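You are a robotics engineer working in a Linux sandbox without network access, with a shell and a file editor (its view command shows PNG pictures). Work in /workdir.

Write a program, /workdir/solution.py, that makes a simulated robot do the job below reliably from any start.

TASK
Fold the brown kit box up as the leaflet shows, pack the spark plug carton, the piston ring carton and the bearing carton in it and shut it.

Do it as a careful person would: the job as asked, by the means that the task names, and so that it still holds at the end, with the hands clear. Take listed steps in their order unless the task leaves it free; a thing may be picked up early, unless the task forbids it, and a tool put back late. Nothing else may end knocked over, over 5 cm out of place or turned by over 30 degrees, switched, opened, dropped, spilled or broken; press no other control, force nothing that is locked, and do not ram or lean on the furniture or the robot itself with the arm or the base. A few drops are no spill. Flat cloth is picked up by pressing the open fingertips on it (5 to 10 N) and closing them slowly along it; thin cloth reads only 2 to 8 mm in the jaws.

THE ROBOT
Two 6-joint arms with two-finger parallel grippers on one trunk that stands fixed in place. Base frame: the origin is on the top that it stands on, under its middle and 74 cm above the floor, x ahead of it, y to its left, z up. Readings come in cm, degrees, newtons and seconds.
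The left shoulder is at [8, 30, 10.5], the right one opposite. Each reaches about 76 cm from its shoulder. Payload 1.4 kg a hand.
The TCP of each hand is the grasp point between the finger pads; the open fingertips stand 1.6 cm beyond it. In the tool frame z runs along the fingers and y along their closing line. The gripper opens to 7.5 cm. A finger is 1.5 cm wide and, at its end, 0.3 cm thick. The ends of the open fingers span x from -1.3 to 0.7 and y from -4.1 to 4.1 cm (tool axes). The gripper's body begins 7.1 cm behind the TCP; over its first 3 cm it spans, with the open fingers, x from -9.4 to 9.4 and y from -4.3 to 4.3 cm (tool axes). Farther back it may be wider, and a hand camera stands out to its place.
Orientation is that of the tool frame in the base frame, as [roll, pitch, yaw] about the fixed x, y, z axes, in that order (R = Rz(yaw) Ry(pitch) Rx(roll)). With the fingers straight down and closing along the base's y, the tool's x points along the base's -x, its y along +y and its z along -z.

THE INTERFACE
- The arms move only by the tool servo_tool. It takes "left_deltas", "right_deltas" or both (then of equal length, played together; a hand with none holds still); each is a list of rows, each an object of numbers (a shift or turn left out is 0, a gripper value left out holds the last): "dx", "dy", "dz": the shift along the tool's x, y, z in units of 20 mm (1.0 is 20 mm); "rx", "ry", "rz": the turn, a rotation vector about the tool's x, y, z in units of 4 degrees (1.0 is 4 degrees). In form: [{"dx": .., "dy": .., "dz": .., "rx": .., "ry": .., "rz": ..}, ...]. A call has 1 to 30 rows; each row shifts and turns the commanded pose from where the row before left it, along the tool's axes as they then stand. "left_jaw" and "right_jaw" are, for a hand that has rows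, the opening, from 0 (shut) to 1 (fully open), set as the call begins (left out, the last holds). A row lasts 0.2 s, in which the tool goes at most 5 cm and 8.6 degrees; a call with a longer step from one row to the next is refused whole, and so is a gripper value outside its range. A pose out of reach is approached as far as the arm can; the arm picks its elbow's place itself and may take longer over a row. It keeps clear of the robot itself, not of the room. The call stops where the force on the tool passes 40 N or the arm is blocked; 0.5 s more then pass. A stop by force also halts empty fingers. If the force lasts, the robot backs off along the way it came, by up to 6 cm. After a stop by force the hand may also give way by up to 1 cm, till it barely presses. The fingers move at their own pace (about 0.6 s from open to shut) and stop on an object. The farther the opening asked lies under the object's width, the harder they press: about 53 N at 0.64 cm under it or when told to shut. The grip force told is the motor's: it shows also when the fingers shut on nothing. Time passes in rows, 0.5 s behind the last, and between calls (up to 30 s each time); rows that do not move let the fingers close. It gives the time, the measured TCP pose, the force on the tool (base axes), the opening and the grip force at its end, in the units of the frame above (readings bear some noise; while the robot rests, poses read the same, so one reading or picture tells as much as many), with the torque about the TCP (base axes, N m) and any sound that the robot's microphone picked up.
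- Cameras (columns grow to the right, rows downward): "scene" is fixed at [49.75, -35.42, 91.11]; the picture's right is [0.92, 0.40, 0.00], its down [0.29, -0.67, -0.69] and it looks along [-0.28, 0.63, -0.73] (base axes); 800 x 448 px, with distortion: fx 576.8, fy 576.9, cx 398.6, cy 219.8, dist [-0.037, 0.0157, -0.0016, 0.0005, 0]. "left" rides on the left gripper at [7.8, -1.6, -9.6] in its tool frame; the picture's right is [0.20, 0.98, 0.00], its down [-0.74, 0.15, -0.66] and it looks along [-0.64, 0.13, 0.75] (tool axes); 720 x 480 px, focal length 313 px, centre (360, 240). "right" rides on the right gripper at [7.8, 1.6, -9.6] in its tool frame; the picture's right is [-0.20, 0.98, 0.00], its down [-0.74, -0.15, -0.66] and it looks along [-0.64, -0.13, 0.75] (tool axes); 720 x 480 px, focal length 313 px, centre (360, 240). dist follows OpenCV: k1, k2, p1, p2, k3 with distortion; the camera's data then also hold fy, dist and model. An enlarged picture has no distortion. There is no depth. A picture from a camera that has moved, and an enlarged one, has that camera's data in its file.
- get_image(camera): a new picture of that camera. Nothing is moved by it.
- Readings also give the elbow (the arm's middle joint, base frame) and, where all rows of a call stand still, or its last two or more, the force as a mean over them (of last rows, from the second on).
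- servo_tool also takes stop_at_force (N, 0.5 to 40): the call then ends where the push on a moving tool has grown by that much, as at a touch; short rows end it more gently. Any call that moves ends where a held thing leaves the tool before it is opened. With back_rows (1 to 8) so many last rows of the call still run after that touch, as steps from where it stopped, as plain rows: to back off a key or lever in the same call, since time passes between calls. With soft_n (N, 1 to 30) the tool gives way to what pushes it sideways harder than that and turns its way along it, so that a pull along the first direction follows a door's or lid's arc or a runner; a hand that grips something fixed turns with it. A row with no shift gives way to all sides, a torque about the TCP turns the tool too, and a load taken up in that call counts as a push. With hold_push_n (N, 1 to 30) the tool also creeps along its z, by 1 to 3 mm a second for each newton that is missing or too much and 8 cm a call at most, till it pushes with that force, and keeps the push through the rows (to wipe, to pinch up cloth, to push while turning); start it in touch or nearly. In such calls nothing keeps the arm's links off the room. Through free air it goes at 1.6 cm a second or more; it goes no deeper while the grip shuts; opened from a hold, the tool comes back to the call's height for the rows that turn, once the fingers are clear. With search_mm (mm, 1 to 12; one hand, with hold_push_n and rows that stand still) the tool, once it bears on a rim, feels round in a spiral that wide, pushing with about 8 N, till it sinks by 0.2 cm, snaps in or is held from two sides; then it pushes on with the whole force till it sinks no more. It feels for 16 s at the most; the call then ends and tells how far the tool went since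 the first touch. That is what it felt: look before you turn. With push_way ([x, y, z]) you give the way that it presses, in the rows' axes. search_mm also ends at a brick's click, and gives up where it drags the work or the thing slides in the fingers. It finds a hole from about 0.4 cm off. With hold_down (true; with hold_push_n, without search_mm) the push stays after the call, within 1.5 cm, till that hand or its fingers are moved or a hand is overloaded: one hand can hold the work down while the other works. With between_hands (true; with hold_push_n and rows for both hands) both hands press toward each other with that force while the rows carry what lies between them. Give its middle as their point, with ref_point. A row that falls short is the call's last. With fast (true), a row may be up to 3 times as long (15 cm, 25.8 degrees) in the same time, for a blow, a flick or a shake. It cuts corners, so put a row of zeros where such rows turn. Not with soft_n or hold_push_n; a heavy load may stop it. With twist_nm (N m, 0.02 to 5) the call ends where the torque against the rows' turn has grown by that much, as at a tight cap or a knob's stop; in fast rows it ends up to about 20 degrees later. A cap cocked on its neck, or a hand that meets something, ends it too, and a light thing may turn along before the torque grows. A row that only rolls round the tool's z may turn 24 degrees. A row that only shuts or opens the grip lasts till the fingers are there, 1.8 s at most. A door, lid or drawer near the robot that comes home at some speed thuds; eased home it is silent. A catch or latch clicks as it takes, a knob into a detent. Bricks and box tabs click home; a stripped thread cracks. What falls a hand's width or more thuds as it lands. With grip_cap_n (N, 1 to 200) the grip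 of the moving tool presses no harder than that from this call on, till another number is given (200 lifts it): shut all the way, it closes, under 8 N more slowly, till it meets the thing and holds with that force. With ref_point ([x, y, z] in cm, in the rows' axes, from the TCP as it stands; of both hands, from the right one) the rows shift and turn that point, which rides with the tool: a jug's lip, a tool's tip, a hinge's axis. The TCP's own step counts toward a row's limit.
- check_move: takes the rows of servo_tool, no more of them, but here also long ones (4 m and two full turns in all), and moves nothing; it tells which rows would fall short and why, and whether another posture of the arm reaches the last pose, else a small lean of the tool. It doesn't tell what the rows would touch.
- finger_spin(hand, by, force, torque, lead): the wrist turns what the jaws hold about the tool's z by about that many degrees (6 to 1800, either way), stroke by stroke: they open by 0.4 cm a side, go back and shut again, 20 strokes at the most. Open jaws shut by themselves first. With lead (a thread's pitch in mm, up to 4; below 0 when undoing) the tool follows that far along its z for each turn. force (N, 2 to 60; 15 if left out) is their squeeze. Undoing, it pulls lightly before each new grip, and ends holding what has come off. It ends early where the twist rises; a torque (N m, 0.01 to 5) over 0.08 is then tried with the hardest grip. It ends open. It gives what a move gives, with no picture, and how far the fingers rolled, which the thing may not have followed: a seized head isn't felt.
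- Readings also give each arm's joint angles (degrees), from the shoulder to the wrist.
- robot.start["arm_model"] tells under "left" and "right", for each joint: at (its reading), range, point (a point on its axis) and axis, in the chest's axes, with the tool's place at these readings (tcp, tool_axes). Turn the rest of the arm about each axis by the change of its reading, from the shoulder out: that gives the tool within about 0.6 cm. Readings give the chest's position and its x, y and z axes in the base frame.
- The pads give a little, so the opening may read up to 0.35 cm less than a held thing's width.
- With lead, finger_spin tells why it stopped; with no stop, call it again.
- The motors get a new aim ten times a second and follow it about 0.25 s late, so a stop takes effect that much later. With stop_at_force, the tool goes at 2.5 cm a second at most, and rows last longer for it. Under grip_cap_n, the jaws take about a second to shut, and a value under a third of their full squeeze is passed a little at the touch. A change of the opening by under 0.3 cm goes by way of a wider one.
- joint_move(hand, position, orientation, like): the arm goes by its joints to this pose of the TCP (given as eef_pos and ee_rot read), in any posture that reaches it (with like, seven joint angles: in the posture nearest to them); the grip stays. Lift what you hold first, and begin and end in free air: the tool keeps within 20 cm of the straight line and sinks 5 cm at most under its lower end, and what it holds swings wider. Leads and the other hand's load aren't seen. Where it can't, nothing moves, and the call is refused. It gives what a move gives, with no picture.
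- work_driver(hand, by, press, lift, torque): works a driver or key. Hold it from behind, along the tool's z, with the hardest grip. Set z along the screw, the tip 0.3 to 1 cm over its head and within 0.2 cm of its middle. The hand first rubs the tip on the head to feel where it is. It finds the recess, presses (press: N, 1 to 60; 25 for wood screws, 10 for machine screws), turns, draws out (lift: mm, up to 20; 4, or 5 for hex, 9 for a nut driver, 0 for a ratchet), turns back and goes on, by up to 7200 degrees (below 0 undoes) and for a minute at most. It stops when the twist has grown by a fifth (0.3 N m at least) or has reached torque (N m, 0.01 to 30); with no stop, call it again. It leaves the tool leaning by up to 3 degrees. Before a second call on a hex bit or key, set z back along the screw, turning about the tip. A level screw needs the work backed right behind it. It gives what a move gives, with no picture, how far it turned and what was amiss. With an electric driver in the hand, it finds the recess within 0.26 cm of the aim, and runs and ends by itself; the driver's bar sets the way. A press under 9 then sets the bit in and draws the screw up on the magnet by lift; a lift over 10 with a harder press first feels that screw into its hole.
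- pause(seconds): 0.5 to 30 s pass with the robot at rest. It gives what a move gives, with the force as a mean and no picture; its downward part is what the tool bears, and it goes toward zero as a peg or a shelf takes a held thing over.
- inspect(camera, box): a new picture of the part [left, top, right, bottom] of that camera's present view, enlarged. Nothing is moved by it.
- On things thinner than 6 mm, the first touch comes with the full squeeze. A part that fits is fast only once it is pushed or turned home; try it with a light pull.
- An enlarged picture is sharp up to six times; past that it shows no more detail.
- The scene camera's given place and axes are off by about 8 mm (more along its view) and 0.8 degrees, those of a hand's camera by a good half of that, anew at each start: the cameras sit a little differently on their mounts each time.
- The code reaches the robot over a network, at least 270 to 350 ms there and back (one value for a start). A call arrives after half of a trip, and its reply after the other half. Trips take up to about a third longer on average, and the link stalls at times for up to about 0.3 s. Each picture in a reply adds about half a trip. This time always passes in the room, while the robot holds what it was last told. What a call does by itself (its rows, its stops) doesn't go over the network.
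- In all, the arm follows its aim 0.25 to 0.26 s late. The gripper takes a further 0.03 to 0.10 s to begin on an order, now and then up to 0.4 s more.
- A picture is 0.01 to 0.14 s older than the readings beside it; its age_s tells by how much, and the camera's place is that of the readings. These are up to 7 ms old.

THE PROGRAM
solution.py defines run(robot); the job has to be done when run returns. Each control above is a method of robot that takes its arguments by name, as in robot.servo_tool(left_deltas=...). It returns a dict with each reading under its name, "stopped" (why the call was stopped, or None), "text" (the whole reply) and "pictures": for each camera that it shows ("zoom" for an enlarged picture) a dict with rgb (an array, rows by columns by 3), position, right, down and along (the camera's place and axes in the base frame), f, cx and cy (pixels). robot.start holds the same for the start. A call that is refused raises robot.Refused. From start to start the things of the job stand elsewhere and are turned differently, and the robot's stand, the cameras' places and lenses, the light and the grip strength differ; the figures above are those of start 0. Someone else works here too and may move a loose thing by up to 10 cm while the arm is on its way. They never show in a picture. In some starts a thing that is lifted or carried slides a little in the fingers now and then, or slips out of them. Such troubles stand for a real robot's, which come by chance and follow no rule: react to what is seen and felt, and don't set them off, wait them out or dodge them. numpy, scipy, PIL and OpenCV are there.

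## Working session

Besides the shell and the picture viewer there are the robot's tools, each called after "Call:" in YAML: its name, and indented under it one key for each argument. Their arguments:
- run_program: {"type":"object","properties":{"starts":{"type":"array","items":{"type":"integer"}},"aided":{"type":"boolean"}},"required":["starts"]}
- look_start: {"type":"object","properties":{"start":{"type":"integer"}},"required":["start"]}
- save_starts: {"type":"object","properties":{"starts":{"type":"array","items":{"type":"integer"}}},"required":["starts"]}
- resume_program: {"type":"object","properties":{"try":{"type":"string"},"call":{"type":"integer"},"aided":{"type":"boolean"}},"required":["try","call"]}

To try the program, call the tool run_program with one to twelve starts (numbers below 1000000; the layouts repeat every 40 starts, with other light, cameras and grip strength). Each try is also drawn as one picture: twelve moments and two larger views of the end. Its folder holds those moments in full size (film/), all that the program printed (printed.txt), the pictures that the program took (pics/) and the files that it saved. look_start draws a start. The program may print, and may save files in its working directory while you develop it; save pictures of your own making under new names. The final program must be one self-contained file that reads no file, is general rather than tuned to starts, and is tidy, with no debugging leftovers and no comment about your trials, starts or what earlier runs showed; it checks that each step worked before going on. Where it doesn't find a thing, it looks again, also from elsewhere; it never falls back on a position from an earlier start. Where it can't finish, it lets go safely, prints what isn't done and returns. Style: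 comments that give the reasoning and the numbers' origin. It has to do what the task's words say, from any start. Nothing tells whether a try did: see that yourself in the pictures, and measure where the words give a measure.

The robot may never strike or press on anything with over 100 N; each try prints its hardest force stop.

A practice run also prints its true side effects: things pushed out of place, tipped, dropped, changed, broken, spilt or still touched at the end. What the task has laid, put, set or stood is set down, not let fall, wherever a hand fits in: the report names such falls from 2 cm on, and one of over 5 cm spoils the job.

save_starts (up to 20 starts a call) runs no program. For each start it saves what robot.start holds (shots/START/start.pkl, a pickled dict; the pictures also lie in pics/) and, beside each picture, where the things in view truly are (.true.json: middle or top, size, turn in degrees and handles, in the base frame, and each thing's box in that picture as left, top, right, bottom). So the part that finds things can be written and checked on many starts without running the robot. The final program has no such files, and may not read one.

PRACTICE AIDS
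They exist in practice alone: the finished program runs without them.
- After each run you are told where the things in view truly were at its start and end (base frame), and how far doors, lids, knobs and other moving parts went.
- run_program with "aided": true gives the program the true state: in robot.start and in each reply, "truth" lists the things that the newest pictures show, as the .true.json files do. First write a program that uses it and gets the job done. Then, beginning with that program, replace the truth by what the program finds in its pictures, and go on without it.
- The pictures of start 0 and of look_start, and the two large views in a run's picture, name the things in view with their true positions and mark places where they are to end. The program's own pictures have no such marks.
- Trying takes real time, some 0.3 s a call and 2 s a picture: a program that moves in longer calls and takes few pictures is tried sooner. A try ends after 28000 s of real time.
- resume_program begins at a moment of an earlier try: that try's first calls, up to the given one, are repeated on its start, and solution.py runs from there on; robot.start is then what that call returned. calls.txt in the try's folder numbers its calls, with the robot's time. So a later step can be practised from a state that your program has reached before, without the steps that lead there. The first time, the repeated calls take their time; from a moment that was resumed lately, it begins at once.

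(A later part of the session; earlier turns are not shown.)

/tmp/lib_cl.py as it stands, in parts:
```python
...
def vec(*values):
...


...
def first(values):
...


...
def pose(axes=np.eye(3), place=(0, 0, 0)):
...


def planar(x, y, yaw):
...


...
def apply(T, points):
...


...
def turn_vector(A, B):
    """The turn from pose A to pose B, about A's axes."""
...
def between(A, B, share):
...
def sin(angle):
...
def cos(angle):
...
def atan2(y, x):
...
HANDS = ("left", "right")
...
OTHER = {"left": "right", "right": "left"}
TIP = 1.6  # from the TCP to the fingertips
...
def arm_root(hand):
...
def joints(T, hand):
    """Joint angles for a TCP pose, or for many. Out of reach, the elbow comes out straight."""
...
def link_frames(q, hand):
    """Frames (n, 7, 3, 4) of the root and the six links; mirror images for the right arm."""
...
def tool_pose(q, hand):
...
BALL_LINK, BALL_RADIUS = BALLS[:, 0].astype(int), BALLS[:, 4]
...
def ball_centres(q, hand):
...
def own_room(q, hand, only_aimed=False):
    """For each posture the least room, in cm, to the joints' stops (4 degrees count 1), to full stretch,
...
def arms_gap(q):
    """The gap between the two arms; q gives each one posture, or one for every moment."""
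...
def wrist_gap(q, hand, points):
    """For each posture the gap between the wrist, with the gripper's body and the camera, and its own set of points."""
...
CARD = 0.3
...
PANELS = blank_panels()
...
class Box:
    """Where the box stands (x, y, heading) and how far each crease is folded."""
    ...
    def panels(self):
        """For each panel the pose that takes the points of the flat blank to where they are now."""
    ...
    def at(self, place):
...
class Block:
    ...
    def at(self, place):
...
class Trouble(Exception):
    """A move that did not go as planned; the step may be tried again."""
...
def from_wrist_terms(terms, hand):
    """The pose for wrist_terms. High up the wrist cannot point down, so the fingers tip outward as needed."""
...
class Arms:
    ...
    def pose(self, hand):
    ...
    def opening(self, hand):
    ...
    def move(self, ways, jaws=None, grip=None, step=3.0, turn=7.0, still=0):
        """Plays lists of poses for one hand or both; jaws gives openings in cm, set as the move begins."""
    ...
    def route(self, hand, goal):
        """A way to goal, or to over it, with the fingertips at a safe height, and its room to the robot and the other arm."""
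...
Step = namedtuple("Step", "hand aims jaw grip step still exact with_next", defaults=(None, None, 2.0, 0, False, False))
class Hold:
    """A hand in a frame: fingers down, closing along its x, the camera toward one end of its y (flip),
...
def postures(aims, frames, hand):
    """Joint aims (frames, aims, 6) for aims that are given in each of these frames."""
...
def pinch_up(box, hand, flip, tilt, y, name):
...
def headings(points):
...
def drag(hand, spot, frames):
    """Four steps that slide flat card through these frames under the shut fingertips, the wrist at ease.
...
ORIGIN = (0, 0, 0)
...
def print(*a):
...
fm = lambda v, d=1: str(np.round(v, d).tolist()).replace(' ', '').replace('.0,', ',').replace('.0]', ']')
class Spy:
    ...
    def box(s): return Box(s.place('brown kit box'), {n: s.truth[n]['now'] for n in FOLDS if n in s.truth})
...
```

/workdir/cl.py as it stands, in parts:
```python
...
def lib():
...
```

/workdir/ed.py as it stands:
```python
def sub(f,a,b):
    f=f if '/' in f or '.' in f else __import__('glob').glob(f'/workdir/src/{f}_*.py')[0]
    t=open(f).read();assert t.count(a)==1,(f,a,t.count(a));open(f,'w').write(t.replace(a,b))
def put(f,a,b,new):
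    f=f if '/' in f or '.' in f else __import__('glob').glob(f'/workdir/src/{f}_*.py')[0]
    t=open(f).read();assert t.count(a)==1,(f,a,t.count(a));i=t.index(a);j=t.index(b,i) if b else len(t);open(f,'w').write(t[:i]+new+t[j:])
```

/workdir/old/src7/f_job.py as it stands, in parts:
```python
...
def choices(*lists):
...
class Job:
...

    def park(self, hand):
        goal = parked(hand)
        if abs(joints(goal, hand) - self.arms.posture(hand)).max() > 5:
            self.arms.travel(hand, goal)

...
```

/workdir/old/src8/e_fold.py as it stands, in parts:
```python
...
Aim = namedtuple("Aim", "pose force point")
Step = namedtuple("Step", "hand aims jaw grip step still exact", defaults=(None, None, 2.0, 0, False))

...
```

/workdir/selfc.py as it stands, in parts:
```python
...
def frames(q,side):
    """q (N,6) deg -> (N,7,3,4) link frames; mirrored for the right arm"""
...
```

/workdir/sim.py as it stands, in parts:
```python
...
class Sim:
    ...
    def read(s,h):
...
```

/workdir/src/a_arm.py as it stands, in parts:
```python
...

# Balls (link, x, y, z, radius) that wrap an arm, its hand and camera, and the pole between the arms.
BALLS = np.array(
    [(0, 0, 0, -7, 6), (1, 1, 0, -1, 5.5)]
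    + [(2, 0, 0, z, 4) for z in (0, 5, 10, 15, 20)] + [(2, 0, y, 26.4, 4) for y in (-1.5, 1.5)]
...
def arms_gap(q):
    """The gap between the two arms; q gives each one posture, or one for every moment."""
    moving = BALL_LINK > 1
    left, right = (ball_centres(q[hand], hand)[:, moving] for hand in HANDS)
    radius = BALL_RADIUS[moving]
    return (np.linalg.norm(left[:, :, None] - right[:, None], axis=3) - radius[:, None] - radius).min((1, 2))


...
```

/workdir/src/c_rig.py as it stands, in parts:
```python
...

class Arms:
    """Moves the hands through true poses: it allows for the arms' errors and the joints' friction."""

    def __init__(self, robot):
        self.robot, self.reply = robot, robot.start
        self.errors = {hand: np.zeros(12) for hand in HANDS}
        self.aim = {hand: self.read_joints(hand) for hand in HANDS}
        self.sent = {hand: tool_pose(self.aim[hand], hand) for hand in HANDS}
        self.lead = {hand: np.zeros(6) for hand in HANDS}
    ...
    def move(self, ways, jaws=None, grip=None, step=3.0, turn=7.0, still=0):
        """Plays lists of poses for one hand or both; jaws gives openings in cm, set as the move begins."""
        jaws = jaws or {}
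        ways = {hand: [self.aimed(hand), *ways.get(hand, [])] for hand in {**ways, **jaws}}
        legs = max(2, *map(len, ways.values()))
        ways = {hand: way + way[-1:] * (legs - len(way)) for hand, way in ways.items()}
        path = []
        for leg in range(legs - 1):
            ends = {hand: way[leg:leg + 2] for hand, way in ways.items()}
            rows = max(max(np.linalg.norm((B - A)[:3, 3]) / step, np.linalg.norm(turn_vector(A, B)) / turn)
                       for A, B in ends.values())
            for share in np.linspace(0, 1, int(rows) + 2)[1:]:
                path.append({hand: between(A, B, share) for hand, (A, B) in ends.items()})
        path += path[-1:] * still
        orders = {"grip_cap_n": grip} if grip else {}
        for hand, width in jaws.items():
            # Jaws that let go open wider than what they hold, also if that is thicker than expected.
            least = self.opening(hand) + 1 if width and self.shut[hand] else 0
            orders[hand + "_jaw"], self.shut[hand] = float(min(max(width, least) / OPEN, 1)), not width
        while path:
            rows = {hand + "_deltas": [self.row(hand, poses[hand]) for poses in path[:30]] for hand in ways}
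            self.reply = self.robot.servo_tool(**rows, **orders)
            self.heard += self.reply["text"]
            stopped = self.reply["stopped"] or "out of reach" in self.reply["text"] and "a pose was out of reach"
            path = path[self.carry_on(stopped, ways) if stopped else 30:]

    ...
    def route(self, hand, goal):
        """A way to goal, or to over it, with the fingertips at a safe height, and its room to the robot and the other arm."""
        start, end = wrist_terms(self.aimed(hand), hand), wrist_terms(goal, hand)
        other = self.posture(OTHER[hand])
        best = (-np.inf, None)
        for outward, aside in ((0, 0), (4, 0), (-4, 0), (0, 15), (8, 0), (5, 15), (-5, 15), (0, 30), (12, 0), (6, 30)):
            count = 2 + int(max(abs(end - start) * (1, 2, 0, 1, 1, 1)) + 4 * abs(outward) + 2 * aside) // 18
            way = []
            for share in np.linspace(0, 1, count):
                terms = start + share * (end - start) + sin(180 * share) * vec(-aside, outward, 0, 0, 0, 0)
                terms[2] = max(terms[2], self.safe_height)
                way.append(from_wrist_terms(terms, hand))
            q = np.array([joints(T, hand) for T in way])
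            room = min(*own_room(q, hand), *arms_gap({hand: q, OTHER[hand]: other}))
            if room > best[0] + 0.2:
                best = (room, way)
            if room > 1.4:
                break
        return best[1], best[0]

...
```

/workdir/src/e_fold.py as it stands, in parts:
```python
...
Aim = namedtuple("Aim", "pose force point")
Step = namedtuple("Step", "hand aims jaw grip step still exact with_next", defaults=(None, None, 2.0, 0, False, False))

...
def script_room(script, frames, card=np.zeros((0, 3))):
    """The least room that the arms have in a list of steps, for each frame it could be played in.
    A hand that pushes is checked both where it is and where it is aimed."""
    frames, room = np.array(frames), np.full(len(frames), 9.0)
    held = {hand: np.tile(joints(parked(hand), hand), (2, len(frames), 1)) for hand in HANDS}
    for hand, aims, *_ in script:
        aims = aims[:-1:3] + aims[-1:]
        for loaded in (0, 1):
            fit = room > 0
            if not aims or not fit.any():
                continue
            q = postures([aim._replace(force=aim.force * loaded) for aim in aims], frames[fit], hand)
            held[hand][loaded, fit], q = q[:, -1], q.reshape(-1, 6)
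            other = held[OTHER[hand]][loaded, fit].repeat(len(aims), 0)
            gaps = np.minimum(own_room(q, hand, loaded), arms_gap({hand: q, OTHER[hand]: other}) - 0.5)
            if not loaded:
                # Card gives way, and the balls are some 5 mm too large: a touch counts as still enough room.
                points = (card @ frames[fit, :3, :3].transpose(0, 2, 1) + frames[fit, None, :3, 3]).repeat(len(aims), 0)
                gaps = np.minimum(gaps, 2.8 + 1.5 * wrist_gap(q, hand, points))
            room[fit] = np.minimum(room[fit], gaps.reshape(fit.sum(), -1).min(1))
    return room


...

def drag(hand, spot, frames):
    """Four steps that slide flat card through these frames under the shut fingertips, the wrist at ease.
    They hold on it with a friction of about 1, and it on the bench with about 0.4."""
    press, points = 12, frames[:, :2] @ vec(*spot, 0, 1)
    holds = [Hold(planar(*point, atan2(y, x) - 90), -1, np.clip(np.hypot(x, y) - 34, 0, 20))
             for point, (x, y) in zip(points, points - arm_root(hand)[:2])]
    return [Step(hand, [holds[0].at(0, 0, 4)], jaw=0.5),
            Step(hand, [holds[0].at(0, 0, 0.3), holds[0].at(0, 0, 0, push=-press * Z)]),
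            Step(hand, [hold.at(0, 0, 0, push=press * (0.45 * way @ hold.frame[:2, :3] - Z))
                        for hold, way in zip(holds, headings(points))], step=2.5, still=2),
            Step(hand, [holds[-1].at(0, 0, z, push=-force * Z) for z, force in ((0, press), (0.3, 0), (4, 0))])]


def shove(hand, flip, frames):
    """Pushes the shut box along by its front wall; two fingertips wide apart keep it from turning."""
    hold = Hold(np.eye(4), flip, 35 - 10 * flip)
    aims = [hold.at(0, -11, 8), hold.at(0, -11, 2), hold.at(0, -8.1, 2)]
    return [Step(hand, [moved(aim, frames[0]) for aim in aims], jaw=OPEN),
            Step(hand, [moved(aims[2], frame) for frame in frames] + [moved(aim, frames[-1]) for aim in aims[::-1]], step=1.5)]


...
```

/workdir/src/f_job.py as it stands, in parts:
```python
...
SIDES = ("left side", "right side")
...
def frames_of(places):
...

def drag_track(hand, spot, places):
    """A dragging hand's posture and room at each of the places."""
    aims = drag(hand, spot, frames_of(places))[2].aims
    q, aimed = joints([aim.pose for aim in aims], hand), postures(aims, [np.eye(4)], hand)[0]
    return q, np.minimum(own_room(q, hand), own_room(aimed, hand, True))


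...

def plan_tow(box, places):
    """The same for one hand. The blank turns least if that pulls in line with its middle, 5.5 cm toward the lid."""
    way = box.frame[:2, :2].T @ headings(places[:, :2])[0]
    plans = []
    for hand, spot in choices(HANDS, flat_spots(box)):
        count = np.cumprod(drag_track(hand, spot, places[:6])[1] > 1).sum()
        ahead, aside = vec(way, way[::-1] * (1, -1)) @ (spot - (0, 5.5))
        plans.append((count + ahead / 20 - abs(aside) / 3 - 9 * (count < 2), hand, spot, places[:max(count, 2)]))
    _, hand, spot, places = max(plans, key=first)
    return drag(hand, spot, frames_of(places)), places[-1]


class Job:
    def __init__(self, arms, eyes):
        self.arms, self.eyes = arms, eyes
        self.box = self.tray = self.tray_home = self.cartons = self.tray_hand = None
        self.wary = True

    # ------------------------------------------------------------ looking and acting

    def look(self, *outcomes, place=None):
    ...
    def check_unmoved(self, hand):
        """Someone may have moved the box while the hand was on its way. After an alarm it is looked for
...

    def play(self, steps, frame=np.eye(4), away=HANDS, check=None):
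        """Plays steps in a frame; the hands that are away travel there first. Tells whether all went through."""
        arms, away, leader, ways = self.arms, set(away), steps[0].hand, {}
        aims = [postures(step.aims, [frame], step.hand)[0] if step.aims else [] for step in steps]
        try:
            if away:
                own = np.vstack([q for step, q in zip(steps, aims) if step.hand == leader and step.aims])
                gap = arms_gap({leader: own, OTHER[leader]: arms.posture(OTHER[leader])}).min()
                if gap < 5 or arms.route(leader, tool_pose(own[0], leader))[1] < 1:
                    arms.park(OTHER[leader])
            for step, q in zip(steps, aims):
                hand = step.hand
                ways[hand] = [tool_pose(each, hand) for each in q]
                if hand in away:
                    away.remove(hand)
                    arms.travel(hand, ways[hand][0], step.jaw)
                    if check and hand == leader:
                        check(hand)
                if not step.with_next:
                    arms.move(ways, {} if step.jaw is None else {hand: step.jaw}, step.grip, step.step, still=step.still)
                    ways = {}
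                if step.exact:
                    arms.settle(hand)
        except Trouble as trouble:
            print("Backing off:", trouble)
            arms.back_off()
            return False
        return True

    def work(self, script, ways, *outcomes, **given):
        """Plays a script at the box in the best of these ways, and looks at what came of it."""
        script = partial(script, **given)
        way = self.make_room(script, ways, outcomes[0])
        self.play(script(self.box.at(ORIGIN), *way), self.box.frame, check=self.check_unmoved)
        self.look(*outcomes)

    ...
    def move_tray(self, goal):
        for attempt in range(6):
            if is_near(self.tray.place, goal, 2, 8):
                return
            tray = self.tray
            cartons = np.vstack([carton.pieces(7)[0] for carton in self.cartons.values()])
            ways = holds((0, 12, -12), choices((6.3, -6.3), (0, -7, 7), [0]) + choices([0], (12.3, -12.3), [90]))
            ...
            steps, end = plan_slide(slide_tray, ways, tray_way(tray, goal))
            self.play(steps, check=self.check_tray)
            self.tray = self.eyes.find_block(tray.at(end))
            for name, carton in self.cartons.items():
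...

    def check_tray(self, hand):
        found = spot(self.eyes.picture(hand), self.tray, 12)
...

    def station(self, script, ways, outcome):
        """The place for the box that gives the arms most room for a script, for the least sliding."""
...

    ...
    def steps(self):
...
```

View /workdir/v/a.png

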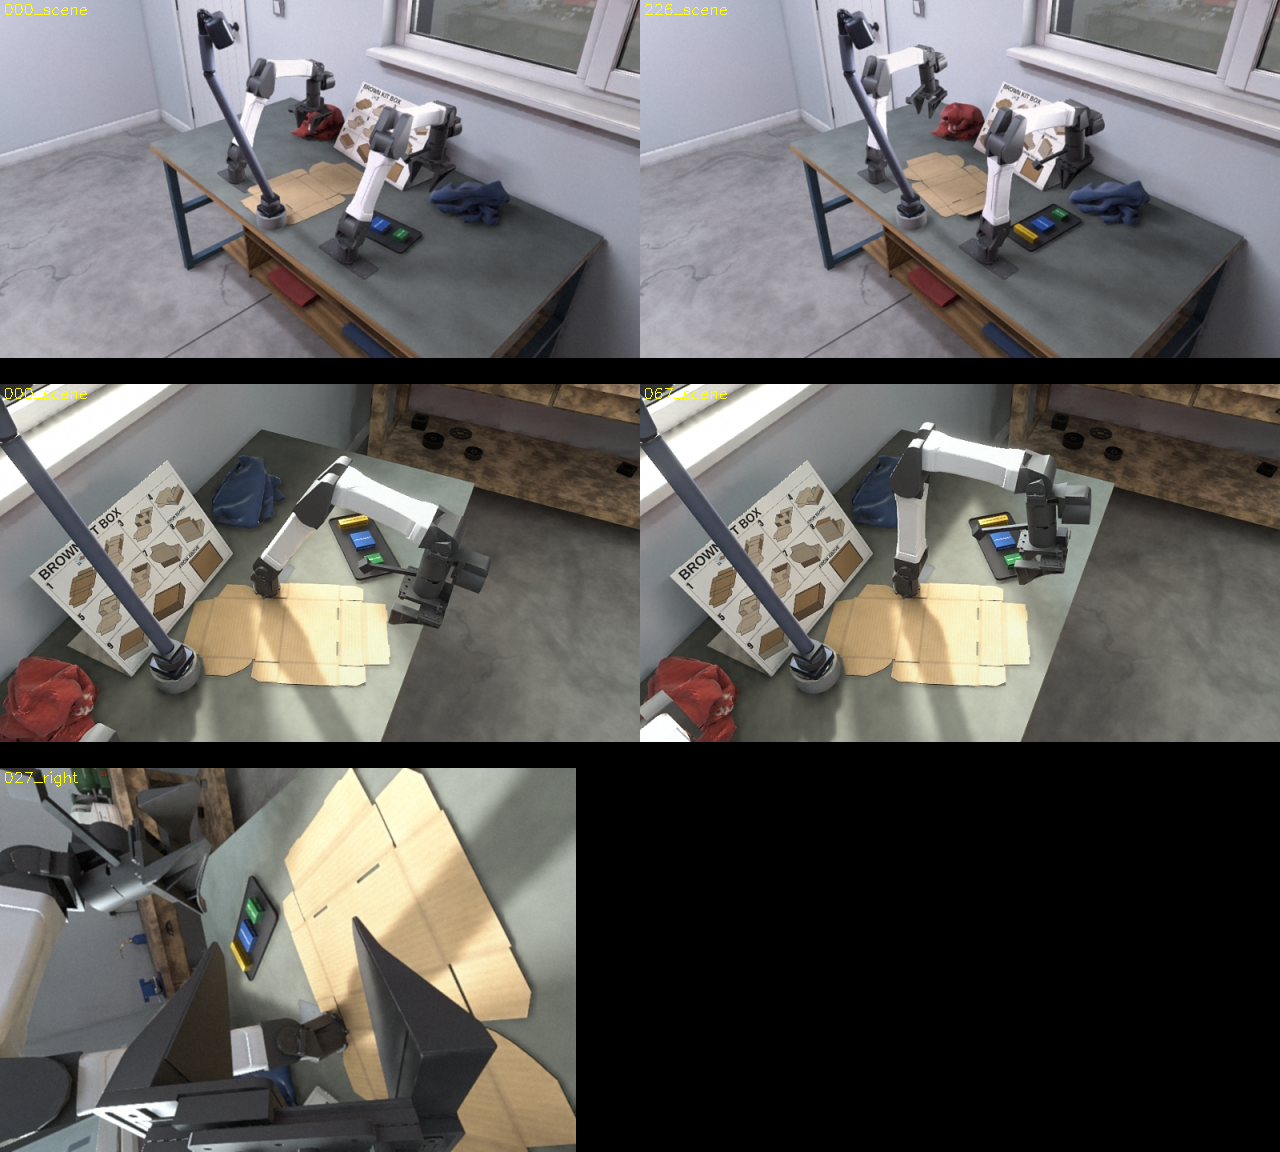

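```bash
cd /workdir && python3 cl.py 50:24:60:76 50:24:102:107 50:24:112:117| cut -c1-130;  python3 cl.py 50:7:171:176 50:7:180:185 50:15:121:128 50:15:131:139| cut -c1-130; ls runs/050_start0/pics | grep png | tr '\n' ' '; head -20 runs/050_start0/calls.txt | tr '\n' ';'
```

```text
50:24:60:76
  60 l [[-9.31,8.67,14.91],[-4.84,14.26,17.14]] z [-0.05,0.4,-0.91] o 7.5 F [-0,-1,-1] q [61,-5,105,61,104,-92]
  60 r [[30.28,32.96,14.9],[27.33,32.24,14.9]] z [-0.04,0.16,-0.99] o 3.04 F [0,-1,-1] q [-9,2,93,71,91,1]
  61 l [3.73,21.63,9.1] z [0.1,0.18,-0.98] o 0.54 F [-2,-4,-1] q [53,48,40,79,88,-2]
  61 r [[30.28,32.98,14.94],[27.33,32.26,14.94]] z [-0.04,0.16,-0.99] o 3.04 F [0,-1,-0] q [-9,2,93,72,91,1]
  63 l [3.82,21.66,3.88] z [0.1,0.18,-0.98] o 0.54 F [2,3,2] q [53,46,56,65,88,-1]
  64 l [3.99,21.45,0.52] z [0.11,0.18,-0.98] o 0.54 F [1,2,17] q [53,45,64,57,88,-1]
  65 l [3.99,21.45,0.5] z [0.11,0.18,-0.98] o 0.54 F [2,0,16] q [53,45,64,57,88,-1]
  65 r [18.55,19.07,10.15] z [-0.08,0.07,-0.99] o 0.49 F [-1,0,1] q [28,-8,114,65,90,1]
  66 l [[4.27,18.66,2.02],[1.63,20.17,1.99]] z [0.07,0.1,-0.99] o 3.04 F [-1,-0,0] q [53,45,61,66,87,-1]
  67 l [[4.25,18.67,1.99],[1.61,20.17,1.96]] z [0.07,0.1,-0.99] o 3.04 F [-2,-3,0] q [53,45,60,66,87,-1]
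  67 r [28.79,32.6,14.88] z [-0.04,0.17,-0.98] o 0.49 F [-0,1,0] q [-9,2,93,71,90,-0]
  68 l [[-1.82,-0.1,14.83],[-3.98,-2.07,13.99]] z [0.48,-0.15,-0.86] o 3.04 F [1,2,0] q [35,-3,110,76,58,48]
  68 r [28.86,32.63,14.89] z [-0.04,0.17,-0.98] o 0.49 F [1,-1,-2] q [-9,2,93,71,90,-0]
  70 l [3.06,20.68,4.33] z [0.04,0.07,-1] o 0.48 F [-2,-5,-1] q [52,52,44,79,88,-2]
  72 l [2.91,20.26,0.68] z [0.05,0.08,-1] o 0.48 F [2,2,4] q [52,48,59,66,88,-2]
  73 l [2.85,19.92,-0.18] z [0.06,0.11,-0.99] o 0.48 F [-0,-1,30] q [53,45,65,60,88,-2]
  74 l [2.68,19.78,0.74] z [0.06,0.11,-0.99] o 0.48 F [-1,-1,1] q [52,44,65,62,88,-2]
  74 r [18.09,17.62,9.62] z [-0.09,0.05,-0.99] o 0.49 F [0,0,-0] q [32,-9,115,64,90,1]
  75 l [[3.18,18.35,2.78],[0.59,19.82,2.78]] z [0.04,0.07,-1] o 2.98 F [1,0,1] q [52,44,61,69,88,-2]
  75 r [17.44,18.44,9.93] z [-0.13,0.08,-0.99] o 0.49 F [0,1,1] q [31,-9,115,62,90,1]
  76 l [[3.14,18.02,4.97],[0.55,19.49,4.96]] z [0.04,0.06,-1] o 2.98 F [-2,-3,-2] q [52,45,55,74,87,-2]
  76 r [17.02,18.84,10.32] z [-0.15,0.11,-0.98] o 0.49 F [2,-0,1] q [31,-10,115,61,90,1]
50:24:102:107
  102 l [[-29.11,15.53,15.28],[-32,14.73,15.4]] z [-0.08,0.14,-0.99] o 3.01 F [-0,-1,-1] q [-9,4,90,76,91,-1]
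  102 r [[40.25,22.98,15.03],[37.27,23.16,15.08]] z [-0,0.21,-0.98] o 2.98 F [-1,3,2] q [-9,1,94,69,89,0]
  103 l [3.45,21.19,8.2] z [0.06,0.09,-0.99] o 0.43 F [-2,-2,-1] q [44,40,57,77,88,-2]
  103 r [[40.3,22.96,15.02],[37.33,23.15,15.07]] z [-0,0.21,-0.98] o 2.98 F [-0,1,1] q [-9,1,94,69,89,0]
  105 l [3.44,21.09,2.91] z [0.05,0.08,-1] o 0.43 F [3,2,1] q [44,40,69,65,88,-2]
  106 l [3.54,21.04,0.37] z [0.06,0.09,-0.99] o 0.43 F [1,1,19] q [44,40,74,58,88,-2]
  107 r [14.02,4.57,8.75] z [-0.02,0.03,-1] o 0.58 F [1,-0,-1] q [63,3,106,65,91,1]
50:24:112:117
  112 l [[-1.17,6.39,13.44],[-2.6,4.13,11.98]] z [0.74,-0.04,-0.67] o 3.04 F [-0,1,1] q [19,-10,130,48,41,64]
  112 r [[40.31,21.39,15.5],[37.33,21.55,15.49]] z [0.01,0.19,-0.98] o 2.98 F [-0,0,-0] q [-9,1,92,72,90,0]
  113 l [3.12,20.84,4] z [0.03,0.04,-1] o 0.49 F [1,1,-0] q [43,44,58,73,88,-2]
  113 r [[40.34,21.4,15.5],[37.36,21.57,15.5]] z [0.01,0.19,-0.98] o 2.98 F [-1,-1,-1] q [-9,1,92,71,90,0]
  115 l [2.8,20.63,0.54] z [0.04,0.06,-1] o 0.49 F [1,3,7] q [43,43,69,63,88,-2]
  116 l [2.8,20.21,-0.44] z [0.05,0.07,-1] o 0.49 F [-1,0,31] q [43,41,73,59,88,-1]
  117 l [2.75,20.23,-0.46] z [0.05,0.07,-1] o 0.49 F [-0,-0,32] q [43,41,73,59,88,-1]
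  117 r [14.74,0.54,8.87] z [-0.01,0,-1] o 0.55 F [1,-0,-1] q [67,1,108,66,90,1]
50:7:171:176
  171 l [[0.25,-18.14,7.25],[0.22,-10.65,7.46]] z [0.18,0.03,-0.98] o 7.49 F [-1,0,-1] q [67,46,45,83,98,58]
  173 l [[-0.03,-18.03,1.82],[-0.04,-10.58,2.63]] z [0.13,0.11,-0.99] o 7.49 F [2,-3,1] q [68,52,46,81,98,58]
  174 l [[-0.59,-17.81,-0.77],[-0.63,-10.38,-0.26]] z [0.11,0.07,-0.99] o 7.45 F [1,5,32] q [67,49,59,71,96,58]
  175 l [[-0.57,-17.58,-0.75],[-0.62,-11.89,-0.58]] z [0.11,0.03,-0.99] o 5.69 F [0,1,28] q [67,48,61,68,95,58]
  176 l [-0.38,-12.53,0.64] z [0.15,-0.59,-0.8] o 0.0 F [-1,-1,1] q [57,18,118,8,72,56]
50:7:180:185
  180 l [[0.16,-18.11,7.62],[0.13,-10.63,7.96]] z [0.2,0.05,-0.98] o 7.49 F [-2,5,-2] q [68,45,47,83,99,57]
  182 l [[0.17,-18,2.02],[0.16,-10.54,2.74]] z [0.17,0.09,-0.98] o 7.49 F [-0,-0,0] q [68,48,54,77,99,57]
  183 l [[-0.4,-17.8,-0.98],[-0.43,-10.37,-0.42]] z [0.13,0.08,-0.99] o 7.45 F [-0,6,31] q [67,47,62,69,97,57]
  184 l [[-0.32,-17.71,-0.82],[-0.36,-10.7,-0.43]] z [0.13,0.06,-0.99] o 7.02 F [2,-2,30] q [67,46,64,67,96,57]
  185 l [[-0.23,-15.55,3.63],[-0.23,-11.84,0.46]] z [0.16,-0.64,-0.75] o 4.88 F [-1,2,4] q [56,16,120,4,70,57]
50:15:121:128
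  121 l [[-0.48,-11.28,9.34],[-0.56,-18.79,9.06]] z [-0.17,0.04,-0.98] o 7.51 F [-1,3,2] q [36,-3,111,61,96,30]
  121 r [-9.18,28.78,14.25] z [-0.36,-0.61,-0.71] o 0.59 F [-0,1,1] q [-41,-17,131,70,46,99]
  123 l [[-0.52,-11.35,3.71],[-0.58,-18.86,3.45]] z [-0.17,0.03,-0.98] o 7.51 F [-1,2,1] q [36,-1,122,48,97,30]
  124 l [[0.03,-11.65,-0.11],[-0.04,-19.14,-0.25]] z [-0.15,0.02,-0.99] o 7.49 F [-1,3,27] q [36,2,128,41,97,30]
  125 l [[0.09,-11.83,-0.13],[0.04,-18.26,-0.28]] z [-0.15,0.02,-0.99] o 6.44 F [-1,-0,26] q [37,2,127,41,97,30]
  126 l [[-0.53,-12.07,0.26],[-0.55,-15.91,3.72]] z [-0.18,-0.66,-0.73] o 5.17 F [-1,-0,25] q [57,32,96,78,128,55]
  127 l [[-0.17,-12.27,0.74],[-0.31,-18.51,4.81]] z [-0.17,-0.54,-0.83] o 7.45 F [0,1,0] q [53,21,105,70,124,47]
  128 l [[-0.52,-11.16,4.25],[-0.58,-18.34,6.24]] z [-0.18,-0.26,-0.95] o 7.45 F [-1,2,0] q [46,8,110,63,112,39]
50:15:131:139
  131 l [[-6.32,-32.93,14.96],[-4.18,-40.07,14.98]] z [-0.17,-0.05,-0.98] o 7.45 F [1,1,-2] q [-9,3,91,74,94,2]
  132 l [[-6.39,-33.01,14.93],[-4.26,-40.15,14.95]] z [-0.17,-0.05,-0.98] o 7.45 F [2,1,-0] q [-9,3,91,74,94,2]
  132 r [[-15.87,4.43,8.83],[-8.81,1.93,9.47]] z [0.06,-0.09,-0.99] o 7.51 F [3,2,-2] q [39,36,60,81,84,-22]
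  133 r [[-15.16,0.21,9.08],[-7.65,0.2,9.16]] z [0.01,-0.05,-1] o 7.51 F [3,5,-3] q [46,39,56,82,88,-35]
  135 r [[-15.15,0.03,3.3],[-7.65,0.04,3.68]] z [0.05,0,-1] o 7.51 F [-1,-2,0] q [46,43,62,76,88,-35]
  136 r [[-15.13,-0.13,-0.38],[-7.65,-0.11,-0.06]] z [0.04,0,-1] o 7.49 F [0,1,28] q [46,44,69,68,88,-35]
  137 r [[-14.34,-0.19,-0.38],[-7.77,-0.15,-0.07]] z [0.05,-0.01,-1] o 6.57 F [-2,-1,27] q [47,43,70,67,88,-35]
  138 r [[-11.23,-0.13,2.4],[-8.07,-0.16,-0.06]] z [-0.61,-0.02,-0.79] o 4.0 F [2,-2,20] q [63,26,104,32,125,-23]
  139 r [[-14.28,0.13,5.16],[-7.86,0.06,1.27]] z [-0.52,-0.01,-0.86] o 7.51 F [1,3,0] q [58,26,96,42,118,-26]
000_left.png 000_right.png 000_scene.png 002_left.png 005_right.png 008_left.png 011_right.png 013_left.png 016_right.png 019_left.png 022_right.png 024_left.png 027_right.png 031_left.png 034_right.png 036_right.png 039_right.png 040_left.png 043_right.png 045_left.png 048_right.png 050_left.png 053_right.png 056_right.png 059_right.png 061_right.png 064_right.png 067_scene.png 1 4.1 s servo_tool;2 4.4 s get_image;3 8.0 s servo_tool;4 8.4 s get_image;5 13.5 s servo_tool;6 13.9 s get_image;7 18.8 s servo_tool;8 19.2 s get_image;9 23.7 s servo_tool;10 24.1 s get_image;11 26.5 s servo_tool;12 26.9 s get_image;13 49.2 s servo_tool;14 49.6 s get_image;15 56.8 s servo_tool;16 57.1 s get_image;17 59.9 s servo_tool;18 60.4 s get_image;19 63.3 s servo_tool;20 63.7 s get_image;
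```

```bash
cd /workdir && cat > t3.py <<'E'
from cl import *
globals().update({k:v for k,v in lib().items() if not k.startswith('__') and k!='print'})
for tag,pl,way,name in (('OOR/blk',(23.7,0,-6.2),('left',1,0,-3),'inner wall'),('blk',(23.7,1.6,-8.4),('left',-1,10,0),'inner wall'),('ok',(24.2,-.6,173),('right',-1,0,0),'left side'),('ok',(24.1,-.8,172.8),('left',1,-10,0),'inner wall'),('ok',(25.6,-1,48),('right',-1,0,0),'inner wall'),('ok',(25.2,-.7,48),('left',1,0,0),'right side'),('ok',(25.1,-1.6,47),('left',-1,0,0),'left side'),('ok',(22.2,6.9,-29.4),('left',-1,0,3),'inner wall'),('ok',(22.5,7.9,-29),('left',1,0,0),'right side')):
    st=pinch_up(Box(ORIGIN),*way,name);h=way[0];o=[]
    for aim in (st[1].aims[-1],st[3].aims[-1]):
        q=postures([aim],[planar(*pl)],h)[0,0];q0=joints(planar(*pl)@aim.pose,h)
        c=ball_centres(q,h)[0];d=np.linalg.norm(c[:,:2]-arm_root(OTHER[h])[:2],axis=1)-BALL_RADIUS;d[BALL_LINK<2]=99;k=d.argmin();m=np.where(BALL_LINK>3,c[:,0]-BALL_RADIUS,99).argmin()
        o+=[fm(q-q0,0),'%.1f'%np.linalg.norm((tool_pose(q,h)-tool_pose(q0,h))[:3,3]),'base %.1f'%d[k],fm(c[k],0),fm(c[m],0)]
    print(tag,*o)
for ql,qr in (([53,45,64,57,88,-1],[28,-8,114,65,90,1]),([52,44,65,62,88,-2],[32,-9,115,64,90,1]),([44,40,74,58,88,-2],[63,3,106,65,91,1]),([43,41,73,59,88,-1],[67,1,108,66,90,1])):
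    print(arms_gap(dict(left=vec(*ql),right=vec(*qr))))
E
python3 t3.py; cat vt4.py; ./ol :15 | tail -c 2500
```

```text
OOR/blk [0,9,5,-2,-8,-0] 9.8 base 9.7 [16,-22,8] [10,-15,2] [0,8,7,24,-0,5] 20.4 base 26.1 [17,-3,8] [9,6,2]
blk [0,9,5,-4,-0,1] 8.8 base 14.4 [11,-14,3] [11,-14,3] [0,8,6,17,10,-4] 16.8 base 28.9 [10,1,4] [10,1,4]
ok [0,8,4,-8,-1,-0] 7.2 base 35.2 [35,6,3] [32,1,0] [0,7,5,2,-16,5] 10.5 base 25.7 [26,9,10] [21,-11,5]
ok [0,5,5,2,4,-1] 6.2 base 44.3 [14,16,9] [14,16,9] [-0,5,2,-19,-7,4] 8.7 base 29.9 [16,1,3] [16,1,3]
ok [0,7,4,-8,2,-0] 6.0 base 45.6 [36,-7,1] [31,-17,7] [0,6,4,-9,-14,5] 8.7 base 33.2 [30,2,18] [21,-8,5]
ok [0,7,4,-7,3,-0] 5.8 base 41.0 [32,4,1] [26,13,7] [0,6,3,-14,-12,5] 9.0 base 28.0 [28,-7,18] [18,2,4]
ok [0,8,4,-8,0,0] 7.5 base 15.4 [22,-21,10] [9,-6,5] [0,7,4,-2,16,-5] 10.3 base 25.8 [21,-7,1] [17,4,6]
ok [0,7,4,-8,2,0] 6.8 base 18.0 [23,-18,11] [9,-6,6] [-0,7,5,3,16,-5] 10.5 base 29.0 [20,-2,2] [13,6,7]
ok [0,7,4,-7,-5,-0] 6.7 base 31.2 [27,-4,4] [27,-4,4] [-0,6,6,15,-12,5] 14.2 base 32.0 [20,2,11] [15,6,2]
[1.2]
[0.8]
[3.]
[5.3]
import pickle,glob,subprocess,sys,time
import pnp
exec(subprocess.run('cat src/[a-d]_*.py',shell=True,capture_output=True,text=True).stdout)
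np.set_printoptions(precision=1,suppress=True,linewidth=220)
ims=[]
def draw(v,b,tag):
    im=np.ascontiguousarray(v.rgb[...,::-1].astype('u1'));*_,px,n=v.edges_of(b)
    if len(px):
        off,c=v.nearest_edges(px,n,3)
        for p,k in zip(px,c*(abs(off)<2.1)): cv2.circle(im,p.round().astype(int).tolist(),2,(0,200,0) if k>.5 else (0,0,255),-1)
    cv2.putText(im,tag,(5,470),0,1,(0,255,255),2);ims.append(im)
for n,idx in((15,(0,4,5)),(2,(0,4,5)),(24,(0,4,5))):
    L=pickle.load(open(f'runs/049_start{n}/log.pkl','rb'));tr={}
    for e in L: tr.update(e['truth'])
    b=Box(place_of(pnp.truebox(tr)))
    class R: start=dict(L[0]['read'],pictures=L[0]['pics']);get_image=lambda camera:dict(pictures=R.e['pics'])
    a=Arms(R);ey=Eyes(a);E=[e for e in L[1:] if e['pics']]
    def pic(e): R.e=e;a.reply=e['read'];return ey.picture(list(e['pics'])[0])
    V=[pic(e) for e in E[:6]];ey.forget(PLACE,ANYWHERE);f0=ey.fit;F=[]
    def fit(*a): F.append(f0(*a));return F[-1]
    ey.fit=fit
    for i in idx:
        F.clear();ey.match(V[i],[b],[]);print(n,i,[('%d/%d s%d'%(f.borne.sum(),f.seen.sum(),f.surprise)) if f else None for f in F],F[-1].state[:18] if F[-1] else '')
        f=F[-1]
        if f: ey.aim_view(V[i],f.state)
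        draw(V[i],f.box if f else b,f'{n} {i}')
cv2.imwrite('v/a.png',cv2.resize(np.vstack([np.hstack(ims[i:i+3]) for i in range(0,9,3)]),None,fx=.6,fy=.6,interpolation=cv2.INTER_AREA))
5.6,-16.5,140]; 166 MB [26,-16,140]; 175 [26.7,-15.2,140]; 175 > crease_over rs R 1 -12 -3 2.3; !181 ["ARM TOUCH {('left front ear', 'right4'): 29.9}"]; !182 ["ARM TOUCH {('left front ear', 'right4'): 16.8, ('left side', 'right4'): 61.9}"]; !183 ["ARM TOUCH {('left side', 'right4'): 18.9}"]; 187 [28.2,-14.9,140] rs=87 rfe=-1 rbe=-1; == 2 fold the ears in call 187 clock 374; 187 MB [28,-14,156]; 196 [27.7,-14.4,156]; 196 > wipe_ear lbe R 1 20 4.5; 211 [27.7,-14.5,156] ls=79 lbe=95; 211 > set_wall rs R 1 0 0 4.9; 220 [27.5,-14.1,156] rs=80; 220 MB [30,-8,-180]; 229 [30.3,-6.6,180]; 229 > wipe_ear rbe R 1 20 3.7; 243 [30.3,-6.6,179] rs=80 rbe=93; 243 > wipe_ear lfe L -1 20 4.5; !252 ["ARM TOUCH {('inner wall', 'left6'): 0.1}"]; !253 ["ARM TOUCH {('inner wall', 'left6'): 0.1}"]; 257 [30.4,-6.6,179] ls=78 lfe=94; 257 > wipe_ear rfe L -1 20 4.8; 272 [30.4,-6.6,180] rs=79 rfe=92; == 3 roll the front wall over and lock it call 272 clock 532; 272 > lead_front  L 1 -20 3.7; 287 [30.7,-6,-179] fw=32 wt=2 iw=24; 287 MB [30,-6,156]; 297 [29.8,-5.1,156]; 297 > crease_top  L 1 -20 2 4.4; 310 [30.1,-4.8,156] fw=32 wt=47 iw=18; 310 > set_wall ls R -1 20 0 6.2; 319 [29.3,-4.6,156] ls=88; 319 > set_wall rs R 1 0 0 3.5; 329 [30.1,-4.1,156] rs=87; 329 > roll_front  L 1 -10 2.5; 346 [30.8,-4.2,156] fw=45 wt=47 iw=52; 346 > set_wall ls R -1 20 0 6.4; 355 [29.8,-3.8,155] ls=88; 355 > set_wall rs L -1 0 0 2.6; 365 [30.4,-4.7,155] rs=87; 365 > roll_front  L 1 -10 2.4; 382 [30.9,-4.5,157] fw=45 wt=47 iw=55; 382 > set_wall ls R -1 20 0 6.3; 391 [30.1,-4.2,157] ls=88; 391 > set_wall rs R 1 0 0 3.3; 400 [31.1,-3.8,157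] rs=87; 400 > roll_front  L 1 -10 3.0; 417 [31.4,-3.7,160] fw=45 wt=47 iw=58; 417 > set_wall ls R -1 20 0 6.0; 426 [30.2,-3.5,160] ls=88; 426 > set_wall rs L -1 0 0 2.5; 436 [30.9,-4.2,159] rs=87; 436 > roll_front  L 1 -10 3.6; 453 [31.4,-4.1,162] fw=45 wt=47 iw=63; 453 > set_wall ls R -1 20 0 6.1; 462 [30.5,-3.9,162] ls=88; 462 > set_wall rs R 1 0 0 3.3; 471 [31.3,-3.3,162] rs=87; 471 > roll_front  L 1 -10 4.2; 488 [31.7,-3.2,165] fw=45 wt=47 iw=63; 488 > set_wall ls R -1 20 0 5.5; 497 [30.8,-3,165] ls=88; 497 > set_wall rs R 1 0 0 3.1; 506 [31.6,-2.4,165] rs=87; 506 > roll_front  L 1 -10 4.2; 523 [32,-2.4,168] fw=46 wt=47 iw=63; 523 > set_wall ls R -1 20 0 5.0; 532 [30.9,-2.3,167] ls=88; 532 > set_wall rs L -1 0 0 2.5; 542 [31.6,-3,167] rs=87; 542 > roll_front  L 1 -10 4.2; 559 [31.9,-3,170] fw=46 wt=47 iw=64; TROUBLE the inner wall's tabs do not click into their slots
```

```bash
cd /workdir
python3 - <<'E'
from ed import *
# --- robot model
sub('a','''# Balls (link, x, y, z, radius) that wrap an arm, its hand and camera, and the pole between the arms.
BALLS = np.array(
    [(0, 0, 0, -7, 6), (1, 1, 0, -1, 5.5)]''','''# Balls (link, x, y, z, radius) that wrap both arms' feet, one arm, its hand and camera, and the pole between the arms.
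BALLS = np.array(
    [(0, 0, y, -7, 6) for y in (0, -60)] + [(0, 0, y, -13, 5.5) for y in (7, -7, -53)] + [(0, 0, -60, 0, 7), (1, 1, 0, -1, 5.5)]''')
sub('a','''    """The gap between the two arms; q gives each one posture, or one for every moment."""''','''    """The gap between the two arms, less 1 cm for their corners; q gives each one posture, or one for every moment."""''')
sub('a','- radius[:, None] - radius).min((1, 2))\n','- radius[:, None] - radius).min((1, 2)) - 1\n')
# --- script_room
put('e','            gaps = np.minimum(own_room(q, hand, loaded)','            room[fit] = np.minimum','''            gaps = np.minimum(own_room(q, hand, loaded), arms_gap({hand: q, OTHER[hand]: other}))
            if loaded:
                # The robot takes itself for blocked when it trails its aim by 15 cm.
                places = frames[fit, None, :3] @ vec(*(aim.pose[:, 3:] for aim in aims))
                gaps = np.minimum(gaps, 15 - np.linalg.norm(link_frames(q, hand)[:, 6, :, 3] - places.reshape(-1, 3), axis=1))
            else:
                # Card gives way, and the balls are some 5 mm too large: a touch counts as just enough room.
                points = (card @ frames[fit, :3, :3].transpose(0, 2, 1) + frames[fit, None, :3, 3]).repeat(len(aims), 0)
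                gaps = np.minimum(gaps, 1.8 + 1.5 * wrist_gap(q, hand, points))
''')
sub('e','"hand aims jaw grip step still exact with_next", defaults=(None, None, 2.0, 0, False, False)','"hand aims jaw grip step still exact", defaults=(None, None, 2.0, 0, False)')
put('e','def drag(','def shove','''def tow(hand, spot, frames):
    """Four steps that slide flat card through these frames under the shut fingertips, the wrist at ease.
    They hold on it with a friction of about 1, and it on the bench with about 0.5."""
    press, points = 10, frames[:, :2] @ vec(*spot, 0, 1)
    holds = [Hold(planar(*point, atan2(y, x) - 90), -1, np.clip(np.hypot(x, y) - 34, 0, 20))
             for point, (x, y) in zip(points, points - arm_root(hand)[:2])]
    return [Step(hand, [holds[0].at(0, 0, 4)], jaw=0.5),
            Step(hand, [holds[0].at(0, 0, CARD), holds[0].at(0, 0, CARD, push=-press * Z)]),
            Step(hand, [hold.at(0, 0, CARD, push=press * (0.8 * way @ hold.frame[:2, :3] - Z))
                        for hold, way in zip(holds, headings(points))], step=2.5, still=2),
            Step(hand, [holds[-1].at(0, 0, z, push=-force * Z) for z, force in ((CARD, press), (CARD, 0), (4, 0))])]


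''')
# --- moving
put('c','        path = []\n        for leg','        path += path[-1:] * still','''        path = []
        for leg in range(legs - 1):
            ends = {hand: way[leg:leg + 2] for hand, way in ways.items()}
            shares = np.linspace(0, 1, 41)
            rows = np.max([rows_needed(A, B, shares, self.opening(hand), step, turn) for hand, (A, B) in ends.items()], 0)
            for share in np.interp(np.linspace(0, rows[-1], int(rows[-1]) + 2)[1:], rows, shares):
                path.append({hand: between(A, B, share) for hand, (A, B) in ends.items()})
''')
sub('c','class Arms:','''def rows_needed(A, B, shares, opening, step, turn):
    """How many rows it takes to each share of the way from A to B. The fingertips go down to the bench
    at 2 cm a second; at 5 the bump alone can pass the 40 N that stop a move."""
    start, end = (apply(T, TIP * Z)[2] - abs(T[2, 1]) * opening / 2 for T in (A, B))
    landing = -np.diff(np.clip(start + shares * (end - start), -0.7, 1.4)) / 0.4
    plain = max(np.linalg.norm((B - A)[:3, 3]) / step, np.linalg.norm(turn_vector(A, B)) / turn, 0.1)
    return np.cumsum([0, *np.maximum(plain * np.diff(shares), landing)])


def detours():
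    """Bulges for a way in wrist terms, the smallest first."""
    bulges = np.random.default_rng(0).uniform((-45, -10, 0, -25, -30, -40), (20, 14, 10, 30, 30, 40), (60, 6))
    return bulges * np.linspace(0, 1, 60)[:, None] ** 0.5


class Arms:''')
put('c','        for outward, aside in ((0, 0)','            q = np.array([joints(T','''        for bulge in detours():
            count = 3 + int(max((abs(end - start) + 3 * abs(bulge)) * (2, 3, 1, 1, 1, 1))) // 18
            way = []
            for share in np.linspace(0, 1, count):
                terms = start + share * (end - start)
                terms[2] = max(terms[2], self.safe_height)
                way.append(from_wrist_terms(terms + sin(180 * share) * bulge, hand))
''')
put('c','            room = min(*own_room(q, hand)','    def park','''            rooms = np.minimum(own_room(q, hand), arms_gap({hand: q, OTHER[hand]: other}))
            # No way can have more room than its ends.
            room = rooms.min() + max(0, 1.5 - min(rooms[[0, -1]]))
            if room > best[0] + 0.2:
                best = (room, way)
            if room > 1.4:
                break
        return best[1], best[0]

    def travel(self, hand, goal, jaw=None):
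        way, room = self.route(hand, goal)
        if room < 0:
            raise Trouble(f"the {hand} hand has no free way")
        self.move({hand: way}, {} if jaw is None else {hand: jaw}, step=4.5, turn=8)

''')
# --- job
put('f','def drag_track(','class Job:','''def plan_tow(box, places):
    """The steps that tow the blank for 20 cm at most along these places, and where it should get to.
    It turns least if the fingertips pull in line with its middle, which lies 5.5 cm toward the lid."""
    spots = [(3 * np.mean(outline, 0) + 2 * vec(*corner)) / 5 for name, (*_, outline) in PANELS.items() for corner in outline
             if box.panels[name][2, 2] > cos(8) and name in ("floor", "lid", "front wall", "back wall", *SIDES)]
    way = box.frame[:2, :2].T @ headings(places[:, :2])[1]
    plans = []
    for hand, spot in choices(HANDS, spots):
        aims = tow(hand, spot, frames_of(places[:7]))[2].aims
        rooms = [own_room(joints([aim.pose for aim in aims], hand), hand), own_room(postures(aims, [np.eye(4)], hand)[0], hand, True)]
        count = np.cumprod(np.min(rooms, 0) > 2).sum()
        ahead, aside = vec(way, way[::-1] * (1, -1)) @ (spot - (0, 5.5))
        plans.append((count + ahead / 12 - abs(aside) / 3 - 9 * (count < 2), hand, spot, places[:max(count, 2)]))
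    _, hand, spot, places = max(plans, key=first)
    return tow(hand, spot, frames_of(places)), places[-1]


''')
sub('f','arms, away, leader, ways = self.arms, set(away), steps[0].hand, {}','arms, away, leader = self.arms, set(away), steps[0].hand')
put('f','                ways[hand] = [tool_pose','                if step.exact','''                way = [tool_pose(each, hand) for each in q]
                if hand in away:
                    away.remove(hand)
                    arms.travel(hand, way[0], step.jaw)
                    if check and hand == leader:
                        self.check_unmoved(hand)
                arms.move({hand: way}, {} if step.jaw is None else {hand: step.jaw}, step.grip, step.step, still=step.still)
''')
t=open('src/f_job.py').read().replace('check=self.check_unmoved','check=True').replace(', check=self.check_tray','').replace('check=None','check=False');open('src/f_job.py','w').write(t)
put('f','    def check_tray','    def station','')
E
grep -n "move(" src/*.py | grep -v "^src/dev"
```

```text
src/c_rig.py:82:    def move(self, ways, jaws=None, grip=None, step=3.0, turn=7.0, still=0):
src/c_rig.py:118:            self.move(resting)
src/c_rig.py:144:            self.move({hand: []})
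src/c_rig.py:172:        self.move({hand: way}, {} if jaw is None else {hand: jaw}, step=4.5, turn=8)
src/c_rig.py:185:                    self.move({hand: [goal]}, {hand: opening}, step=0.8)
src/f_job.py:122:                    away.remove(hand)
src/f_job.py:126:                arms.move({hand: way}, {} if step.jaw is None else {hand: step.jaw}, step.grip, step.step, still=step.still)
```

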